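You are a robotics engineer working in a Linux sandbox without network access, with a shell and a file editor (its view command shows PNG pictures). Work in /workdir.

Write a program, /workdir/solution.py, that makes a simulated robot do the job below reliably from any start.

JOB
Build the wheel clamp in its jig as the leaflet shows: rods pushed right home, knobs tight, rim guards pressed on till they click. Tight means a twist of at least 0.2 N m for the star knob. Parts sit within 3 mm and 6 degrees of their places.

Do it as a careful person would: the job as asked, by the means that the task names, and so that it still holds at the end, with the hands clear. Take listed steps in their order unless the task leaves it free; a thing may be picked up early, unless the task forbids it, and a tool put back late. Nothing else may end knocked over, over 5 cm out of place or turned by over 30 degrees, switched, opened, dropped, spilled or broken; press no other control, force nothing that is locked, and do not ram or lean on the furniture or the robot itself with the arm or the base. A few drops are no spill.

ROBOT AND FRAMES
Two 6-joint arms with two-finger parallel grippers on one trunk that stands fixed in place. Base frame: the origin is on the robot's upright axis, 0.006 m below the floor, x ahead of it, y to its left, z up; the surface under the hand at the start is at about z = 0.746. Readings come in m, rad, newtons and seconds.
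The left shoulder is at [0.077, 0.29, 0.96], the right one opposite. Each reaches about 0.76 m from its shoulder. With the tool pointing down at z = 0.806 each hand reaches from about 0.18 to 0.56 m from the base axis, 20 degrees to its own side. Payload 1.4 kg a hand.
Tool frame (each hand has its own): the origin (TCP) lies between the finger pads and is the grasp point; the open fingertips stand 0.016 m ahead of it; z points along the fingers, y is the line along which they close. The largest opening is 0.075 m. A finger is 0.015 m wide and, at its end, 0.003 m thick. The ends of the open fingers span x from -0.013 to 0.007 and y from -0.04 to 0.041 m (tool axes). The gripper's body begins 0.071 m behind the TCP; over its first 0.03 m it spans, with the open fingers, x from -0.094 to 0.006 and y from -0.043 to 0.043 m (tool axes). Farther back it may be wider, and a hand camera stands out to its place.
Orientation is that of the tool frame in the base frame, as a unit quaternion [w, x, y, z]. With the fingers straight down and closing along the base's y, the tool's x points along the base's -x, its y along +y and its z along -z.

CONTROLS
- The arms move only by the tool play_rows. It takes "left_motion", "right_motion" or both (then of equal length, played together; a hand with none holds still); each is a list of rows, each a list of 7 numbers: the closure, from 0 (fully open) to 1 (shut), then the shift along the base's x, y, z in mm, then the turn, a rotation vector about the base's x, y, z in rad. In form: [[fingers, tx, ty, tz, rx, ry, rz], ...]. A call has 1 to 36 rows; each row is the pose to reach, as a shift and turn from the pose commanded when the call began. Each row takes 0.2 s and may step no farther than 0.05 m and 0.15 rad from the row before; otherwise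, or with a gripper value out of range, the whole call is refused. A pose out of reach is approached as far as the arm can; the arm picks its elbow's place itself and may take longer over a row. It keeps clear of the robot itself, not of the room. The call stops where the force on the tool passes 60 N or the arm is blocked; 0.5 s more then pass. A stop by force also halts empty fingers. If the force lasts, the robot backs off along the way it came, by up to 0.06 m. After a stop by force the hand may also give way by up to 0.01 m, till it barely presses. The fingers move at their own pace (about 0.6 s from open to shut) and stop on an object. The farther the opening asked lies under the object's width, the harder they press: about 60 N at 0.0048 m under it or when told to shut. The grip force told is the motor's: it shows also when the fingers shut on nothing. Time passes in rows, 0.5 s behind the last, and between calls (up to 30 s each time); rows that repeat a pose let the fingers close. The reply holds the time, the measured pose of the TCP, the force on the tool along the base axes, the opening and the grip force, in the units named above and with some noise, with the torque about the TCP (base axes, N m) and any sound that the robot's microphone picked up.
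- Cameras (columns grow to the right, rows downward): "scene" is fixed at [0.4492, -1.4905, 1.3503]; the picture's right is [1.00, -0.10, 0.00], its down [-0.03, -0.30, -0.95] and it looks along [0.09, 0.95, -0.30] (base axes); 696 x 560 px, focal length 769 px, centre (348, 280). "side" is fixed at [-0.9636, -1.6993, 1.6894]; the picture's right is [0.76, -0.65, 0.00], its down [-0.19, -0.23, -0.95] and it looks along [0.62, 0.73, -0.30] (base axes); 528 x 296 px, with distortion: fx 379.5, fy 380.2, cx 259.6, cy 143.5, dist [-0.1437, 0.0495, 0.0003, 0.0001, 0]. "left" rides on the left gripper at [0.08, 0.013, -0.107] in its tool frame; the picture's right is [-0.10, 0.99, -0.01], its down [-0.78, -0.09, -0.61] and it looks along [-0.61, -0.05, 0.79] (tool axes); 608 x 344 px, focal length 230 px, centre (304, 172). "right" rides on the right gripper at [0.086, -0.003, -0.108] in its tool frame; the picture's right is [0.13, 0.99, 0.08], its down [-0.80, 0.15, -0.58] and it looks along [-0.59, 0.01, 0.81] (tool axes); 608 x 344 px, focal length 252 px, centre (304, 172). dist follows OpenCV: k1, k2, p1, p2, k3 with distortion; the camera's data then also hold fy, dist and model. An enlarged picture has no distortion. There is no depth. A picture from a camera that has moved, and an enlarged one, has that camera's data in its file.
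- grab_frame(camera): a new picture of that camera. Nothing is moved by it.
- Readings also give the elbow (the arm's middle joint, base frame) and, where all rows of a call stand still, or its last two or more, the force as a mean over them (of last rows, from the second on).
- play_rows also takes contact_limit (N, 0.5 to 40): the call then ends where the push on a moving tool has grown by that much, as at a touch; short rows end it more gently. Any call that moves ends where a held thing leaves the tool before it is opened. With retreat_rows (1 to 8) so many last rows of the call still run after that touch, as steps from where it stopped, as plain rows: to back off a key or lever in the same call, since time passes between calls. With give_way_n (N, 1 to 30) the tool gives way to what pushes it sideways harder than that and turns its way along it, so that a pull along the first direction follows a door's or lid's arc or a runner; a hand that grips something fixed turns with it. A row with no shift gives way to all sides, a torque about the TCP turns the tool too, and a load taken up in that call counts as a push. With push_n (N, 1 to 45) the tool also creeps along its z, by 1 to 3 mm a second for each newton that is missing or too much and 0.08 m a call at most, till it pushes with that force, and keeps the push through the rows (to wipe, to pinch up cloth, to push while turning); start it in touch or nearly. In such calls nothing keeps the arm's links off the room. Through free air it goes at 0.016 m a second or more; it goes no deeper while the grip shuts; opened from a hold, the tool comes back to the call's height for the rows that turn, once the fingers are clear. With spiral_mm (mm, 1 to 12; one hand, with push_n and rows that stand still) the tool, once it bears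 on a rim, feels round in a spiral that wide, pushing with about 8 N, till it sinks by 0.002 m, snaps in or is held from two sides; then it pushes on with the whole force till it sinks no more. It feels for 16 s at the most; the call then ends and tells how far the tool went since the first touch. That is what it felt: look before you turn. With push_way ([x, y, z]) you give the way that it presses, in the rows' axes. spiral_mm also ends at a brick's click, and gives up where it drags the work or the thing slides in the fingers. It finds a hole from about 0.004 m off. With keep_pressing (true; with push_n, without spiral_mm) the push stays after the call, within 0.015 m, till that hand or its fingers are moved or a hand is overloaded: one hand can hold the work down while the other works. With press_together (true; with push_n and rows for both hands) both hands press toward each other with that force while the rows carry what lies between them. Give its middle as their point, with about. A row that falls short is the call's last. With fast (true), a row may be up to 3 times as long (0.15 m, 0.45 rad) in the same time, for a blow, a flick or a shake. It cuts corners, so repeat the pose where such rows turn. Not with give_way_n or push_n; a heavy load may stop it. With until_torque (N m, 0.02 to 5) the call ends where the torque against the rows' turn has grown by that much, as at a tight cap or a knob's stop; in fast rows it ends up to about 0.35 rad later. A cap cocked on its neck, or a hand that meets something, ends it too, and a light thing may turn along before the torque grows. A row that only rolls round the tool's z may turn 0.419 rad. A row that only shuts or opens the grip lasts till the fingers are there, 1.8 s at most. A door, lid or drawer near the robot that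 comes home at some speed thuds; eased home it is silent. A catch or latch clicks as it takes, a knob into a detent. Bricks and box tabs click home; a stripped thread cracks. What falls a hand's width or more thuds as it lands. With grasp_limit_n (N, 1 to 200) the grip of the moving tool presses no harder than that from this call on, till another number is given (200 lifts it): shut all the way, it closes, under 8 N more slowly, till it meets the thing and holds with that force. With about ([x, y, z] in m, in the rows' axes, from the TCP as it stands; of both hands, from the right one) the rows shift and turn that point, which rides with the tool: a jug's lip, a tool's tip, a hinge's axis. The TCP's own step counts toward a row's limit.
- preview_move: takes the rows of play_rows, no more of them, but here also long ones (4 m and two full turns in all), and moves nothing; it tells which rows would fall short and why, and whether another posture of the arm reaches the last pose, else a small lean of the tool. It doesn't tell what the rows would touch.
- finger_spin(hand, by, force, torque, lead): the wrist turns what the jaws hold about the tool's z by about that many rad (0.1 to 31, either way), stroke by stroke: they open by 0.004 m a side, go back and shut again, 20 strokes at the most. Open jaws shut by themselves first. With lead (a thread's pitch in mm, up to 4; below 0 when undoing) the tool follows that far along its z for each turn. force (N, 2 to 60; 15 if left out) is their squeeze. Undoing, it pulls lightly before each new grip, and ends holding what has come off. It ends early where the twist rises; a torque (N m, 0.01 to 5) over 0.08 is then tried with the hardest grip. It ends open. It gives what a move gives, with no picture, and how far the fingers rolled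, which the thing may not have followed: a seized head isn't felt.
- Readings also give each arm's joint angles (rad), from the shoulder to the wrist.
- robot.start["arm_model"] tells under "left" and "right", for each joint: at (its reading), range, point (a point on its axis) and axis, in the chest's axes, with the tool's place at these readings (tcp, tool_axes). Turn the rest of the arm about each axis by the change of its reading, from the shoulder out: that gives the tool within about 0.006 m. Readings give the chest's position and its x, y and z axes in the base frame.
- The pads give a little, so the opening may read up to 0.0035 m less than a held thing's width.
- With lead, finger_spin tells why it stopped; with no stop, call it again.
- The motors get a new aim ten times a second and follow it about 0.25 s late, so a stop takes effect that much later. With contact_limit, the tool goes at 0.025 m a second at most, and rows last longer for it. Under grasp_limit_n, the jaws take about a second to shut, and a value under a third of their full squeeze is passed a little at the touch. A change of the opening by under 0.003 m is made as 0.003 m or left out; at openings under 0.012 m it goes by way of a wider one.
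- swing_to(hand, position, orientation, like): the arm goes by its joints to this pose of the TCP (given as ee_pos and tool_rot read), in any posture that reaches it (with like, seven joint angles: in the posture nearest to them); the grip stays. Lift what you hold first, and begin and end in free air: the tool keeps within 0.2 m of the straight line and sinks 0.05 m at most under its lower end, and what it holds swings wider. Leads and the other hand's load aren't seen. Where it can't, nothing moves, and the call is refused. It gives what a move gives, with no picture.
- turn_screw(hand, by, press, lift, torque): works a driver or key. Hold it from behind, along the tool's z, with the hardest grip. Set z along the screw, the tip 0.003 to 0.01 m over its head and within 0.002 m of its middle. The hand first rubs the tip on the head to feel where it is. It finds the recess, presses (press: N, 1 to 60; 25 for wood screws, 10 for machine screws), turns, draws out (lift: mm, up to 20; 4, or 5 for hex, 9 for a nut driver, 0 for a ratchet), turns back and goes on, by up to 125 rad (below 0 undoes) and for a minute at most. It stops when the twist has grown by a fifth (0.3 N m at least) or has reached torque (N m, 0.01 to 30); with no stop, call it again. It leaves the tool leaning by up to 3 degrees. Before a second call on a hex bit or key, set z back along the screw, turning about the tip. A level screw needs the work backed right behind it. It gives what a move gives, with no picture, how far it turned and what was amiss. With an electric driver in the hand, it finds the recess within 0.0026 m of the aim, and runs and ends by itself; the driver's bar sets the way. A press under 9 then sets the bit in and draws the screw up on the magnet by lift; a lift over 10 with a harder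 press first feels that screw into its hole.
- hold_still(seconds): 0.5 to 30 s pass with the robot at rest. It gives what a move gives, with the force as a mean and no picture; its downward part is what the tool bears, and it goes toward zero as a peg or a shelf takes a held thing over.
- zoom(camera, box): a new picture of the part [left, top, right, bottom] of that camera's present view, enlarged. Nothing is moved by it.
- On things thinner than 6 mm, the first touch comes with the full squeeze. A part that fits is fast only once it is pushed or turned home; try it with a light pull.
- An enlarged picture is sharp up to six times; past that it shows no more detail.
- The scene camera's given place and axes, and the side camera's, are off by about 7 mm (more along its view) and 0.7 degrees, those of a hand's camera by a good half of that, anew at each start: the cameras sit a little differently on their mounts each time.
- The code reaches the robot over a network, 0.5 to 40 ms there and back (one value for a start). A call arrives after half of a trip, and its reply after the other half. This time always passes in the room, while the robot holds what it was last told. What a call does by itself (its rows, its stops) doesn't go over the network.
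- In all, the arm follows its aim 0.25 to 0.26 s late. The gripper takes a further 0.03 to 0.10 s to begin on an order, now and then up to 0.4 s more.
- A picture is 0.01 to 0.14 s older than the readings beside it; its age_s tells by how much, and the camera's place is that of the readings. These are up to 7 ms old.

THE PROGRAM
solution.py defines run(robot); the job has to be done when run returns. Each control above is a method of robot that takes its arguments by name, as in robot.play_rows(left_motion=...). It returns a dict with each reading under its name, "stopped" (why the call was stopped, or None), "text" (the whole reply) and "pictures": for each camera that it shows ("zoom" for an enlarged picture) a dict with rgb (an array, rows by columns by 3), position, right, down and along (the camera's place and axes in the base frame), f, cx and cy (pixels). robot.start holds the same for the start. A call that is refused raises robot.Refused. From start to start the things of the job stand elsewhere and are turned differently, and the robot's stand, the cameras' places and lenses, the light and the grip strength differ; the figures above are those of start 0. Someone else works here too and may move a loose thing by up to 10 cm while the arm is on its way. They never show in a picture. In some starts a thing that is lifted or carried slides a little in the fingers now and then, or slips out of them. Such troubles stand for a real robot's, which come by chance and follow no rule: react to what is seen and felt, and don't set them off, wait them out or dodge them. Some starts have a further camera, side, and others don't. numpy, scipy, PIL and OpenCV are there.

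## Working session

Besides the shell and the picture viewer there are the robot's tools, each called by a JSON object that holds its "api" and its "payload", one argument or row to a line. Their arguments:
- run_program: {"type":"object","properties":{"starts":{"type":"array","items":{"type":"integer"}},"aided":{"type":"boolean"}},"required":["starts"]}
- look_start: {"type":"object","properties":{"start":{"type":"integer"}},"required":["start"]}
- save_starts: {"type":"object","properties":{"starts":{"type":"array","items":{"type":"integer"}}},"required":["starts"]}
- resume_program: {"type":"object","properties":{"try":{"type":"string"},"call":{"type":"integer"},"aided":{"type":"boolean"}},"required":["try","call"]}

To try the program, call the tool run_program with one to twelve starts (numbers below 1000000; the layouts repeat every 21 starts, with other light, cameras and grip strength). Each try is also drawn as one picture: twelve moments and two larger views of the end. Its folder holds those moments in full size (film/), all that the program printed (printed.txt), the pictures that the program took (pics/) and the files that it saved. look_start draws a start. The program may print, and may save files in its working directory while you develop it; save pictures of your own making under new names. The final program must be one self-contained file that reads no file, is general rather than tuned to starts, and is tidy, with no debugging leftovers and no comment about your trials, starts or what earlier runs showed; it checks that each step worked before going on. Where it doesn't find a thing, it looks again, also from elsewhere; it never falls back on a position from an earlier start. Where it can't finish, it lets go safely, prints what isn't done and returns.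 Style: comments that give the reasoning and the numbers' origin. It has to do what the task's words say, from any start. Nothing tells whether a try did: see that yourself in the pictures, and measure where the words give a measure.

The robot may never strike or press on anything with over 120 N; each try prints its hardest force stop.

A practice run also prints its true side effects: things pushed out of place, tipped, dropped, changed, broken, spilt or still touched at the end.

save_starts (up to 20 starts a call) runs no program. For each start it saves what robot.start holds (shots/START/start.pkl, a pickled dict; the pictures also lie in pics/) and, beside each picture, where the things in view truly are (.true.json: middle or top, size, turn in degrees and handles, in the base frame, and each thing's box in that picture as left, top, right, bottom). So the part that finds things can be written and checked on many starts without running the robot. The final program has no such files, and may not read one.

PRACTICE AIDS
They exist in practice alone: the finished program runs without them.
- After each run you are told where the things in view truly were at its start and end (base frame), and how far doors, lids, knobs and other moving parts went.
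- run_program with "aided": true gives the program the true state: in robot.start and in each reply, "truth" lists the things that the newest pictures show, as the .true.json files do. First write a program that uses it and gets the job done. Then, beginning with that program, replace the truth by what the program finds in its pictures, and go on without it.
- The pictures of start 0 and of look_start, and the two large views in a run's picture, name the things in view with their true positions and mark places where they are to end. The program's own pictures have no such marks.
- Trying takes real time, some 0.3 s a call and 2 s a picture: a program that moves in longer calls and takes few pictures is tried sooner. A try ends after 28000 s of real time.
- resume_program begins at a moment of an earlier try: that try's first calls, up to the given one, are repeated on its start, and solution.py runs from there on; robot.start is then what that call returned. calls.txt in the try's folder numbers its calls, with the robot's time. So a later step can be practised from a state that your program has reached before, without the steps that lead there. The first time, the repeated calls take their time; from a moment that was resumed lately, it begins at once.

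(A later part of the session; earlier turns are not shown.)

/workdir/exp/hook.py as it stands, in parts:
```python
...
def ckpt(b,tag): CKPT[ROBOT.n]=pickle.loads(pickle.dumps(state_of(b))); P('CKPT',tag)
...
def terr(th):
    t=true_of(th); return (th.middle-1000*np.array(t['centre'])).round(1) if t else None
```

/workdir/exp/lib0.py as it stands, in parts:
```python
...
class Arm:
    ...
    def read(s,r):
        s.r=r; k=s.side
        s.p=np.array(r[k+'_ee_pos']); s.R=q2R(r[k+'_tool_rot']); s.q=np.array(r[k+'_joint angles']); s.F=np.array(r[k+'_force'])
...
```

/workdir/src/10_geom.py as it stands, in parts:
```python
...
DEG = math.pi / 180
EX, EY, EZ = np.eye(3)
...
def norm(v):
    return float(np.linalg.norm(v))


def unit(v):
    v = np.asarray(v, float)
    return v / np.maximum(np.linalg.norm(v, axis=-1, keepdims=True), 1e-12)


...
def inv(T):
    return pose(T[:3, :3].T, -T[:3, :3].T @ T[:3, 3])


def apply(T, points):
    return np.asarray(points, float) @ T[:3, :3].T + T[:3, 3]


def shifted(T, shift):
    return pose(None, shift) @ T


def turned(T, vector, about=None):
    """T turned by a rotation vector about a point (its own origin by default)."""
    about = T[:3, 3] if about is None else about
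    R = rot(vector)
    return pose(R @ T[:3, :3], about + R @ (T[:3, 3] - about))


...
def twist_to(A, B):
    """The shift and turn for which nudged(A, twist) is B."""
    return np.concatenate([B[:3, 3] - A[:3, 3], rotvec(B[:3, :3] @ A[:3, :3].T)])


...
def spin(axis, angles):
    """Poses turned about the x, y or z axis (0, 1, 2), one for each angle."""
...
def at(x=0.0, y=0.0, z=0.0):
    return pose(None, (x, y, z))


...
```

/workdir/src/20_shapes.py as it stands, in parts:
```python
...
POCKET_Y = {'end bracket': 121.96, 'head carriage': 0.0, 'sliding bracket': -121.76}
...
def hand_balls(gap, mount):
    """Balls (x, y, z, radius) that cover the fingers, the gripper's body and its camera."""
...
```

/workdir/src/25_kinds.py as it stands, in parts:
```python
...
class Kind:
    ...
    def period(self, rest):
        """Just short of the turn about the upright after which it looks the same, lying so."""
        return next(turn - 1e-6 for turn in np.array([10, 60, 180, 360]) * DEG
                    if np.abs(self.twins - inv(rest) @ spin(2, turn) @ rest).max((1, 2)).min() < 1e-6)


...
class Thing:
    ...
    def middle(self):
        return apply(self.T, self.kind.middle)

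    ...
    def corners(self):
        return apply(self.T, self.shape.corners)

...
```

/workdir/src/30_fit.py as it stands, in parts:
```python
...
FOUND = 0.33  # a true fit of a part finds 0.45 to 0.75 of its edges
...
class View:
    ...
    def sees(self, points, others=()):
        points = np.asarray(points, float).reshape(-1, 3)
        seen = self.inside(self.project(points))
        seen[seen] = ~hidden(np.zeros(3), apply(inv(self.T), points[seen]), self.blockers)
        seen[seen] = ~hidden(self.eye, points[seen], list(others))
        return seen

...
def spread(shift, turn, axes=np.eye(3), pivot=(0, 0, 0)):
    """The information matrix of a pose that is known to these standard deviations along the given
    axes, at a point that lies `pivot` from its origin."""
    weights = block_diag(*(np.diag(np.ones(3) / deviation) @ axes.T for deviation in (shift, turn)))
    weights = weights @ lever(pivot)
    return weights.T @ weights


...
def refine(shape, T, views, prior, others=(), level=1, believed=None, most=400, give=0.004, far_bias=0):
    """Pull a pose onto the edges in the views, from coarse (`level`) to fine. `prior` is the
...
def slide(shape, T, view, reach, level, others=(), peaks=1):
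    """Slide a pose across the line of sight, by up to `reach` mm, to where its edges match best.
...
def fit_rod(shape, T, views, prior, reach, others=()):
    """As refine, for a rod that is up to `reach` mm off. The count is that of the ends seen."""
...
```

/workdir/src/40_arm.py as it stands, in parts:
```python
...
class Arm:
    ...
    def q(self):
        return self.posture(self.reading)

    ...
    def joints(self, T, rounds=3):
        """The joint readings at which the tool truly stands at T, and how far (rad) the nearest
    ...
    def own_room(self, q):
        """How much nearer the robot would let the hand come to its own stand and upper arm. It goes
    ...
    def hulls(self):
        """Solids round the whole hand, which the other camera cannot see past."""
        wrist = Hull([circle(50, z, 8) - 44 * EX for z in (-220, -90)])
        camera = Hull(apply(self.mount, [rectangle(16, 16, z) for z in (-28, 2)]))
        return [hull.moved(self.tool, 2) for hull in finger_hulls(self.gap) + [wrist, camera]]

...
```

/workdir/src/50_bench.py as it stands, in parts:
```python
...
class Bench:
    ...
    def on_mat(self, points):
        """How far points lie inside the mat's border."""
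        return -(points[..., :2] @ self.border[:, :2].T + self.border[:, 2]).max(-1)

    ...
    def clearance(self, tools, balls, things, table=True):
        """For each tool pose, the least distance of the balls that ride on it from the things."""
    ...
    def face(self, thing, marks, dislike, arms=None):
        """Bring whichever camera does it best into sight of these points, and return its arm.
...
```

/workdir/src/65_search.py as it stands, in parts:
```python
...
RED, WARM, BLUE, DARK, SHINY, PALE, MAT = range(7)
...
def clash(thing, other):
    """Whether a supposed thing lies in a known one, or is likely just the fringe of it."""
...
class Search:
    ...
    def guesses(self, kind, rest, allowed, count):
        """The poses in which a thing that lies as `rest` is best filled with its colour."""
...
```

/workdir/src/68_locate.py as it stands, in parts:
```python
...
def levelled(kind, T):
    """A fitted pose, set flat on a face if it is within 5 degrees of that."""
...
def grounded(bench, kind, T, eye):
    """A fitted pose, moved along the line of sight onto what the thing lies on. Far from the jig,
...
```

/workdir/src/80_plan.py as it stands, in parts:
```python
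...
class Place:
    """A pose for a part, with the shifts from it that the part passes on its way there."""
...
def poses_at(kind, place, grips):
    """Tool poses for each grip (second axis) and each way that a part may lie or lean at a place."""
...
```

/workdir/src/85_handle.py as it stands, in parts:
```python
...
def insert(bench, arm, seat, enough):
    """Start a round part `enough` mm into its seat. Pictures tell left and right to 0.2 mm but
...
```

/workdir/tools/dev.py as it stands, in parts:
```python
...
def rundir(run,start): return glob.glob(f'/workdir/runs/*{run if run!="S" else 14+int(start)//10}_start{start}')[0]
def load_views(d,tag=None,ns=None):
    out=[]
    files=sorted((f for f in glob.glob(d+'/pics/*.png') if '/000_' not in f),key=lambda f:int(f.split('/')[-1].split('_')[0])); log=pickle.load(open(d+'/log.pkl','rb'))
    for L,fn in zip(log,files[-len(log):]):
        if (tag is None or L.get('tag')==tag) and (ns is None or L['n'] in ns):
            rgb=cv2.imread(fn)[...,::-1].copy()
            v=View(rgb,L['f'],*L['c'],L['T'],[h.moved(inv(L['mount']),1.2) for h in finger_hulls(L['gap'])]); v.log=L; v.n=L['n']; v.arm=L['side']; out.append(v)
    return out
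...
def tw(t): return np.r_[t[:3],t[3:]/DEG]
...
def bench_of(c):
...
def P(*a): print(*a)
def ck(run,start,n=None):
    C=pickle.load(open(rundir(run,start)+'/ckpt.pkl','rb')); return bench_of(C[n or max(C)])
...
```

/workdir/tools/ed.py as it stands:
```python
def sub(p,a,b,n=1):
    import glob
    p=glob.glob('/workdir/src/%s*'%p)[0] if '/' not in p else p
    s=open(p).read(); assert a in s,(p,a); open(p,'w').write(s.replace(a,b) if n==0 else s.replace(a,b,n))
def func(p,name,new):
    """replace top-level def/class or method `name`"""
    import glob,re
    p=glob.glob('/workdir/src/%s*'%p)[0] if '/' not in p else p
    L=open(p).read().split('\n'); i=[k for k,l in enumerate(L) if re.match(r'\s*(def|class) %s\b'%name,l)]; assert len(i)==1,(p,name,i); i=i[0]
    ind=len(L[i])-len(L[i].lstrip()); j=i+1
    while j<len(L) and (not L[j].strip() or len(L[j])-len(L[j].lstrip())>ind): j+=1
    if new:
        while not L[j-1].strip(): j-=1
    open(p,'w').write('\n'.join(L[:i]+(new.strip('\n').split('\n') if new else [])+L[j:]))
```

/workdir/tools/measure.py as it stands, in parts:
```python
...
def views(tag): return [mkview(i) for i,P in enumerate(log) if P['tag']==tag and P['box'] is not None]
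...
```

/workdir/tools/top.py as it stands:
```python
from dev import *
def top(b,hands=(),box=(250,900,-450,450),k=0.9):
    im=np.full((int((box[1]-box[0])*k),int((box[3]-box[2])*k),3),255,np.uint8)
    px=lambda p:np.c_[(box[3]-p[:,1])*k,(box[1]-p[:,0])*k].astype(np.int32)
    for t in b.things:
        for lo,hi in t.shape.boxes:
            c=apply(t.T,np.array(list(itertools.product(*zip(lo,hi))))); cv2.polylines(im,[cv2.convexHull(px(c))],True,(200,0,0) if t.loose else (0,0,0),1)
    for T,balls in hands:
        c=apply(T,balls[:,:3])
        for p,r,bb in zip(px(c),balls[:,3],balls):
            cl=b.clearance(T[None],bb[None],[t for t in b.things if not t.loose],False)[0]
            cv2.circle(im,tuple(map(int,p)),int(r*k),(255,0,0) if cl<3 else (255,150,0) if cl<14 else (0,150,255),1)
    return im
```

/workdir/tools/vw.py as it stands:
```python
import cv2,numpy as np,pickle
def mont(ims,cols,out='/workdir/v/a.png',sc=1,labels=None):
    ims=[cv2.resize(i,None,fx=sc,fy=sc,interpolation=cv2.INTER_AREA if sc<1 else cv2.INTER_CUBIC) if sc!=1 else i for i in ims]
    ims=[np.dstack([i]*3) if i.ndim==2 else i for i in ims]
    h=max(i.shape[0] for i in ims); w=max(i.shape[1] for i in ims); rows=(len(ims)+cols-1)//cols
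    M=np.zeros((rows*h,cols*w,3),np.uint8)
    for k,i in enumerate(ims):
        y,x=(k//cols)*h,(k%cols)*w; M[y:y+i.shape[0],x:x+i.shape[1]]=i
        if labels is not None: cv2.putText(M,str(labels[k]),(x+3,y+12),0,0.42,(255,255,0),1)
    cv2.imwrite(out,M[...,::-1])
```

```bash
cd /workdir && sed -n 19,62p src/20_shapes.py; sed -n 125,143p src/20_shapes.py; cat tools/dry.py | head -40; cat > /tmp/a.py <<'E'
import sys; sys.path.insert(0,'/workdir/tools')
from top import *
C=pickle.load(open(rundir('036',13)+'/ckpt.pkl','rb')); b=bench_of(C[min(C)])
t=[t for t in b.things if t.name=='rim guard' and abs(t.middle[1]+251)<5][0]; h=[t for t in b.things if t.name=='holder'][0]
print(inv(h.T)@t.T)
arm=b.arms[0]; G=t.kind.rough
tools,_=poses_at(t.kind,Place(t.T),G.poses[:4])
for g in range(4):
    T=tools[:,g]; q,sl=arm.joints(T); k=np.flatnonzero(T[:,0,0]<-0.85*np.abs(T[:,0,0]).max())
    balls=hand_balls(25,arm.mount); f=balls[:,2]>-55
    print(g,sl[k],arm.own_room(q[k]),b.clearance(shifted(T[k],2.5*EZ),balls[f],[h]),b.clearance(T[k],balls[~f],[o for o in b.things if not o.loose]))
E
python3 /tmp/a.py
```

```text
def jig_shape():
    shape = Shape()
    # The plate's edges are rounded, so it only hides things and is not fitted.
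    shape.hulls.append(Hull([rectangle(66, 157.6, z) for z in (0, PLATE_TOP - 0.3)]))
    for name, y in POCKET_Y.items():
        half, centre = HALF_WIDTH[name] + 0.52, y * EY
        shape.hulls.append(Hull([rectangle(52.94, half, z) + centre for z in (0, POCKET_FLOOR)]))
        shape.mark(rectangle(46.58, half - 0.35, POCKET_FLOOR + 0.43) + centre, EZ)
        walls = ((54.2, half - 0.13, PLATE_TOP), (half, 52.94, POCKET_FLOOR)) * 2
        for k, (inner, length, foot) in enumerate(walls):
            section = ((inner, foot), (inner + 6.26, PLATE_TOP), (inner + 6.26, POCKET_TOP),
                       (inner + 1.98, POCKET_TOP), (inner, POCKET_TOP - 2.77))
            shape.loft([apply(at(y=y) @ spin(2, k * 90 * DEG), [(x, end, z) for x, z in section])
                        for end in (length, -length)])
    for x, y in itertools.product((-55.87, 55.87), (-63.81, 61.05)):
        shape.lathe([(5.43, PLATE_TOP), (5.43, 10.47), (5.08, 10.82)], at(x, y), n=6)
    return shape


def holder_shape():
    shape = Shape()
    shape.block(44.7, 104.5, 1.2, 7.4)
    shape.block(14.7, 93, 7.4, 27.8, x=20.6)
    for y in np.arange(-1.5, 2) * 52.3:
        shape.mark(circle(5.2, 27.8) + [20.6, y, 0], EZ)
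    for screw in rectangle(38.5, 98.3, 0):
        shape.hulls.append(Hull([circle(3, z, 6) + screw for z in (7.4, 9.6)]))
    return shape


def rack_shape():
    shape = Shape()
    shape.block(6.9, 94.4, 0, 3.8)
    for y in (-101.6, 101.6):
        shape.block(36.8, 7.2, 0, 12.7, y=y)
        for x in (-32.2, -13.9, 13.9, 32.2):
            shape.block(1.6, 7.2, 12.7, 17.9, x, y)
    return shape


def leaflet_shape():
    """An A3 sheet in the plane x = 0, with some of its stand behind it."""


def finger_edges(gap):
    """The edges of the hand's own fingers that its camera sees, in the tool frame."""
    shape = Shape()
    wires = ([(7.0, 2.91, 15), (7.19, 7.61, -11.93), (7.45, 22.16, -47.3), (7.49, 23.65, -52)],
             [(-3.55, 0.03, 15.5), (-17.37, 0.08, 0), (-40, 1.67, -24.98)],
             [(5.5, 0.24, 16), (-2.55, 0.24, 16)], [(7, 0.3, 15.35), (7, 2.6, 15.35)])
    for wire, side in itertools.product(wires, (-1, 1)):
        points = (np.array(wire) + gap / 2 * EY) * [1, side, 1]
        shape.add_edges(points[:-1], points[1:], EX, EX)
    return shape.finish()


# A finger is a wedge. At each z of the tool: the x of its thin far edge, and its thickness at
# the straight edge (x = 7) that faces the camera.
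FINGER_Z, FINGER_FAR, FINGER_THICK = (-66, -16, 0, 16), (-109, -40, -20, -3.5), (30, 9.3, 5.6, 2.9)


import sys; sys.path.insert(0,'/workdir/tools')
from dev import *
def desc(m): return '%s%.0f/%s'%(m.arm.side[0],angle(m.pick[:3,2],-EZ)/DEG,'%.0f'%(angle(m.put[:3,2],-EZ)/DEG) if m.place else 'ROUGH%.0f'%m.cost)
def do(b,m,waiting=None):
    if m.place is None:
        a=m.arm; a.load,a.hold,a.gap=m.thing,inv(m.pick)@m.thing.T,m.gap-14; m.place=easiest_place(b,a,waiting); a.load=None
    m.thing.T=m.place.T
for s in sys.argv[1:]:
    b=state(s); b.unseen=0; t0=time.time(); out=[]
    for seat in b.seats:
        o=seat.name[-4:].strip()+':'
        try:
            for it in range(8):
                m=plan(b,[t for t in b.things if t.loose and t.name==seat.name],seat); c=m.cost
                if it==0: o+='[%.0f]'%c
                bl=m.blocker(b)
                if bl: m2=plan(b,[bl],waiting=m); o+='(%s %s)'%(bl.name[-4:],desc(m2)); do(b,m2,m); continue
                o+=desc(m)+' '; do(b,m)
                if m.place is seat: m.thing.seat=seat; seat.thing=m.thing; seat.done=True; break
            else: o+='LOOP '
            if seat.name=='star knob': a,t=best_stroke(b,seat); o+='{%s%d}'%(a.side[0],len(t))
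        except Trouble as e: o+='FAIL '
        out.append(o)
    print(s,'%.0fs'%(time.time()-t0),''.join(out),flush=True)
[[ 1.   -0.05 -0.01 -7.41]
 [ 0.05  1.    0.01 59.12]
 [ 0.01 -0.01  1.    5.48]
 [ 0.    0.    0.    1.  ]]
0 [0.67 0.66 0.6  0.54 0.57 0.64 0.68] [70.49 65.77 59.59 53.82 57.35 63.86 69.8 ] [-3.3  -3.29 -3.29 -3.3  -3.37 -3.4  -3.43] [21. 21. 21. 21. 21. 21. 21.]
1 [0.21 0.22 0.24 0.28 0.23 0.21 0.21] [20.75 21.59 23.67 27.52 23.07 21.44 20.74] [ 0.49 -0.01 -1.99 -3.53 -2.78 -1.    0.52] [21. 21. 21. 21. 21. 21. 21.]
2 [-0.19 -0.2  -0.2  -0.21 -0.19 -0.19 -0.19] [-19.09 -19.55 -20.17 -20.92 -18.75 -18.69 -18.8 ] [ 3.18  1.4   0.91 -0.75  0.11  0.87  2.14] [-13.17 -13.17 -13.17 -13.17 -13.17 -13.17 -13.17]
3 [-0.25 -0.25 -0.25 -0.25 -0.25 -0.25 -0.25] [-25. -25. -25. -25. -25. -25. -25.] [ 4.8   2.46  0.43 -0.81 -0.42  1.45  3.65] [-55.36 -55.36 -55.36 -50.12 -52.89 -55.36 -55.36]
```

```bash
cd /workdir && tools/lg 036 18 100 189 "star knob" 140; tools/show 036 8 730,741 2 0.7; cp v/a.png /tmp/a1.png; n=$(tools/lg 036 18 100 189 "locate star knob" 140 | sed -E 's/^\[([0-9]+).*/\1/' | head -4 | paste -sd,); tools/show 036 18 $n 2 0.7; python3 -c "
import cv2,numpy as np
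cv2.imwrite('v/a.png',np.vstack([cv2.imread('/tmp/a1.png'),cv2.imread('v/a.png')]))"
```

```text
[129] locate star knob 0.69 303 [-1.09 1.13 1.11 -0.59 0.99 0.96] dz -0.3 [0.9 -3.7 2.1]
[131] locate star knob 0.55 311 [-4.27 -1.41 29.08 -59.94 -78.08 -77.51] dz 0.0 [303.2 -242.9 18.7]
[157] TROUBLE a star knob lies where no grip serves
[169] locate star knob 0.44 280 [11.07 -3.72 -12.63 0.54 0.7 -103.02] dz -12.9 [340.6 -229.9 -8.3]
[169] TROUBLE a star knob lies where no grip serves
[180] locate star knob 0.39 400 [-70.72 13.45 43.96 0.39 -1.14 -147.18] dz 0.0 [265.6 -218.5 49.2]
[180] TROUBLE a star knob lies where no grip serves
[189] locate star knob 0.54 279 [-10.26 -9.33 15.86 -16.99 -30.57 -120.39] dz 0.0 [302.6 -244.5 17.7]
[189] TROUBLE a star knob lies where no grip serves
```

View /workdir/v/a.png

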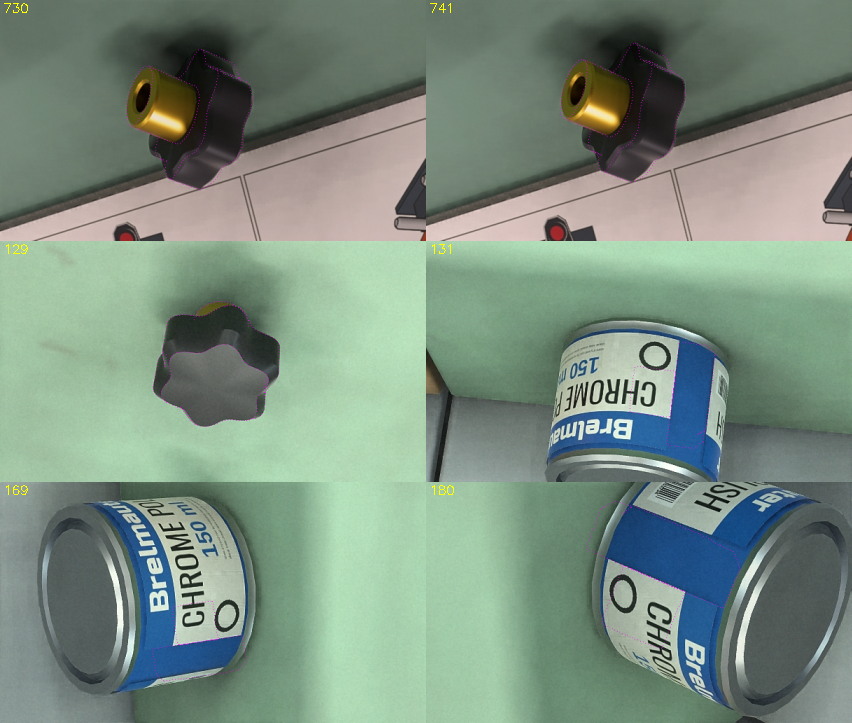

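```bash
cd /workdir && cat > tools/loceval.py <<'E'
import sys; sys.path.insert(0,'/workdir/tools')
from dev import *
import dev,re,collections
dev.P=lambda *a:None; dev.terr=lambda t:0
rng=np.random.default_rng(0); res=collections.defaultdict(list); t0=time.time()
dirs=sorted(glob.glob('runs/029_*')+glob.glob('runs/036_*'))[int(sys.argv[1])::2]
for d in dirs:
    C=pickle.load(open(d+'/ckpt.pkl','rb')); txt=open(d+'/printed.txt').read()
    # first locate after each move = hover picture
    L=[(int(n),name,float(s)) for n,name,s in re.findall(r'\] move .*\n(?:   #.*\n)*\[(\d+) \d+s\]   locate ([a-z ]+) ([\d.]+)',txt) if name!='guide rod' and float(s)>0.45]
    L=[L[k] for k in rng.permutation(len(L))[:7]]
    for v in load_views(d,ns=[l[0] for l in L]):
        name,T=v.log['fits'][0]; b=bench_of(C[max([k for k in C if k<=v.n] or [min(C)])]); kind=b.kinds[name]
        b.things=[t for t in b.things if not(t.loose and norm(t.middle-apply(T,kind.middle))<25)]
        for rep in range(3):
            dv=np.r_[unit(rng.normal(size=2))*rng.uniform(4,13),rng.uniform(-5,5)]
            th=Thing(kind,shifted(turned(T,rng.uniform(-8,8)*DEG*EZ,apply(T,kind.middle)),dv))
            ok=locate(b,th,[v],14); e=norm(th.middle-apply(T,kind.middle))
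            res[name].append(0 if ok and e<2.5 else 1 if not ok else 2)
print({k:np.bincount(v,minlength=3).tolist() for k,v in res.items()},time.time()-t0)
E
(python3 tools/loceval.py 0 & python3 tools/loceval.py 1; wait)
cat > /tmp/e.py <<'E'
import sys; sys.path.insert(0,'/workdir/tools')
from ed import *
func('68_','locate','''
def best_fit(bench, thing, views, reach, fresh=False):
    """The best fit of a thing within `reach` mm of where it is believed to be. With `fresh`, its
    height is not known well, and a small one may also lie on another face."""
    kind, middle, view = thing.kind, thing.middle, views[0]
    others = bench.hulls(thing, middle)
    prior = spread((0.6 * reach, 0.6 * reach, 6 if fresh else 2.5), np.array([1.5, 1.5, 15]) * DEG)
    if kind.name == 'guide rod':
        fits = [fit_rod(kind.shape, thing.T, views, prior, reach, others)]
    else:
        sight = unit(middle - view.eye)
        poses = [shifted(turned(thing.T, turn * reach * DEG * EZ, middle), depth * reach * sight)
                 for depth in (-0.8, -0.4, 0, 0.4, 0.8) for turn in (-0.4, 0, 0.4)]
        for rest in kind.rests if fresh and kind.name not in POCKET_Y else ():
            rest = at(*-apply(rest, kind.middle)[:2]) @ rest
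            headings = spin(2, np.arange(0, kind.period(rest), 12 * DEG))
            poses += list(at(*middle[:2], thing.corners[:, 2].min()) @ headings @ rest)
        starts = sorted((found for T in poses for found in slide(kind.shape, T, view, reach, 2, others, 2)), key=rating)
        fits = [refine(kind.shape, refine(kind.shape, T, views, prior, others, 2).T, views, prior, others, 2, T)
                for T in [thing.T] + [T for _, T in starts[-6:]]]
    fit = max(fits, key=lambda fit: fit.score)
    fit.T = levelled(kind, fit.T)
    for view in views: view.log['fits'].append((thing.name, fit.T))  #D
    P('  locate', thing.name, '%.2f' % fit.score, fit.count, tw(twist_to(thing.T, fit.T)), 'dz %.1f' % (fit.T - grounded(bench, kind, fit.T, view.eye))[2, 3], terr(Thing(kind, fit.T)))  #D
    if fresh:
        fit.T = grounded(bench, kind, fit.T, view.eye)
    return fit


def locate(bench, thing, views, reach, fresh=False):
    """Measure the pose of a thing; False if it is not there."""
    fit = best_fit(bench, thing, views, reach, fresh)
    if fit.score > FOUND:
        thing.T = fit.T
    return fit.score > FOUND
''')
E
python3 /tmp/e.py; (python3 tools/loceval.py 0 & python3 tools/loceval.py 1; wait)
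```

```text
{'end bracket': [24, 5, 1], 'head carriage': [12, 0, 0], 'sliding bracket': [15, 3, 0], 'clamp claw': [30, 0, 0], 'star knob': [39, 0, 0]} 15.27381157875061
{'head carriage': [18, 0, 0], 'sliding bracket': [27, 0, 0], 'star knob': [9, 0, 0], 'clamp claw': [27, 0, 0], 'rim guard': [26, 1, 0], 'end bracket': [35, 0, 1]} 18.117125749588013
{'end bracket': [29, 0, 1], 'head carriage': [12, 0, 0], 'sliding bracket': [15, 3, 0], 'clamp claw': [30, 0, 0], 'star knob': [35, 0, 4]} 22.380783081054688
{'head carriage': [18, 0, 0], 'sliding bracket': [27, 0, 0], 'star knob': [9, 0, 0], 'clamp claw': [27, 0, 0], 'rim guard': [27, 0, 0], 'end bracket': [34, 0, 2]} 26.667590856552124
```

```bash
cd /workdir && sed -i 's/^            res\[name\].append(0 if ok.*/&\n            if res[name][-1]: print(d,v.n,name,dv,th.middle-apply(T,kind.middle),LAST[2],[l[2] for l in L if l[0]==v.n])/; s/^dev.P=lambda \*a:None;/LAST=[]; dev.P=lambda *a:LAST.__setitem__(slice(None),a);/' tools/loceval.py; (python3 tools/loceval.py 0 & python3 tools/loceval.py 1; wait)
```

```text
runs/029_start2 302 sliding bracket [-5.1   3.56 -3.59] [-5.1   3.56 -3.59] 0.00 [0.58]
runs/029_start2 302 sliding bracket [-6.52  3.83  4.1 ] [-6.52  3.83  4.1 ] 0.00 [0.58]
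runs/029_start2 302 sliding bracket [-2.83  8.26  0.23] [-2.83  8.26  0.23] 0.00 [0.58]
runs/036_start10 140 end bracket [-5.38  1.06  3.77] [-0.29 -0.88  2.4 ] 0.54 [0.52]
runs/036_start8 745 star knob [ 0.5   4.05 -2.07] [-0.12 -0.65 -2.64] 0.57 [0.56]
runs/036_start8 745 star knob [-6.17 -0.52 -2.06] [-0.12 -0.67 -2.73] 0.58 [0.56]
runs/036_start8 747 star knob [11.65  4.67 -4.69] [-0.15 -0.58 -2.66] 0.54 [0.52]
runs/036_start8 747 star knob [-4.26 -4.2   0.76] [-0.15 -0.57 -2.62] 0.54 [0.52]
{'end bracket': [29, 0, 1], 'head carriage': [12, 0, 0], 'sliding bracket': [15, 3, 0], 'clamp claw': [30, 0, 0], 'star knob': [35, 0, 4]} 21.91349959373474
runs/029_start5 169 end bracket [ 8.4  -7.26  2.99] [ 2.57 -5.16  7.79] 0.38 [0.52]
runs/029_start5 169 end bracket [ 1.4  -7.12 -0.83] [ 2.84 -5.48  8.38] 0.40 [0.52]
{'head carriage': [18, 0, 0], 'sliding bracket': [27, 0, 0], 'star knob': [9, 0, 0], 'clamp claw': [27, 0, 0], 'rim guard': [27, 0, 0], 'end bracket': [34, 0, 2]} 25.34525990486145
```

```bash
cd /workdir && tools/show 036 8 743,745 2 1; cat > /tmp/a.py <<'E'
import sys; sys.path.insert(0,'/workdir/tools')
from dev import *
d=rundir('036',14); b=ck('036',14,290)
V=[v for v in load_views(d) if v.f<300 and 44<v.n<100]; print([v.n for v in V])
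print([(t.name,t.middle.round()) for t in b.things if t.name in('rack','guide rod')])
S=Search(b,V); print(b.on_mat(np.array([[238,y,0] for y in (-150,0,150)])))
k=b.kinds['guide rod']; allowed=b.on_mat(S.cells)>7
G=S.guesses(k,k.rests[0],allowed,120)
for j,(f,T) in enumerate(G):
    if abs(T[0,3]-238)<15 or j<3: fit=S.fit(k,T); print(j,'%.2f'%f,T[:3,3].round(),T[:3,2],'%.2f'%fit.score,fit.T[:3,3].round(),[o.name for o in b.things if clash(Thing(k,fit.T),o)])
im=(S.shares[1,:130,170:370][...,[SHINY,MAT,DARK]]*255).astype(np.uint8)[::-1,::-1]
im=cv2.resize(im,(608,395)); a=cv2.imread('v/a.png')
v=max(V,key=lambda v:v.sees(np.array([[238,y,743] for y in range(-150,150,20)])).mean())
cv2.imwrite('v/a.png',np.vstack([a,np.hstack([im,cv2.copyMakeBorder(v.rgb[...,::-1],0,51,0,0,0)])]))
E
python3 /tmp/a.py
```

```text
[46, 48, 50, 52, 54, 56, 58, 60, 62, 64, 66, 68, 70, 73, 75, 77, 79, 81, 83, 85, 87, 89, 91, 93, 95, 97]
[('rack', array([291.,  -1., 743.])), ('guide rod', array([348., -14., 741.]))]
[27.17 31.18 35.18]
0 0.78 [232.   1. 741.] [-0.01 -1.    0.  ] 0.38 [236.  -0. 738.] []
1 0.76 [346. -14. 741.] [-0.04 -1.    0.  ] 0.35 [341. -17. 749.] ['guide rod']
2 0.71 [235.  13. 741.] [-0.01 -1.    0.  ] 0.40 [237.   2. 741.] []
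5 0.66 [229.  -8. 741.] [ 0.03 -1.    0.  ] 0.36 [234.  -7. 733.] []
7 0.60 [232.  28. 741.] [-0.01 -1.    0.  ] 0.35 [236.  35. 739.] []
9 0.55 [229.  37. 741.] [ 0.03 -1.    0.  ] 0.29 [230.  37. 737.] []
17 0.48 [232. -17. 741.] [-0.01 -1.    0.  ] 0.36 [236.  -8. 738.] []
25 0.45 [ 232. -116.  741.] [-0.04 -1.    0.  ] 0.28 [ 230. -109.  741.] []
26 0.45 [241.  97. 741.] [-0.07 -1.    0.  ] 0.23 [234.  98. 737.] []
33 0.42 [ 238. -125.  741.] [ 0.09 -1.    0.  ] 0.24 [ 238. -124.  739.] []
48 0.35 [ 229. -107.  741.] [-0.01 -1.    0.  ] 0.37 [ 231. -110.  744.] ['rim guard']
```

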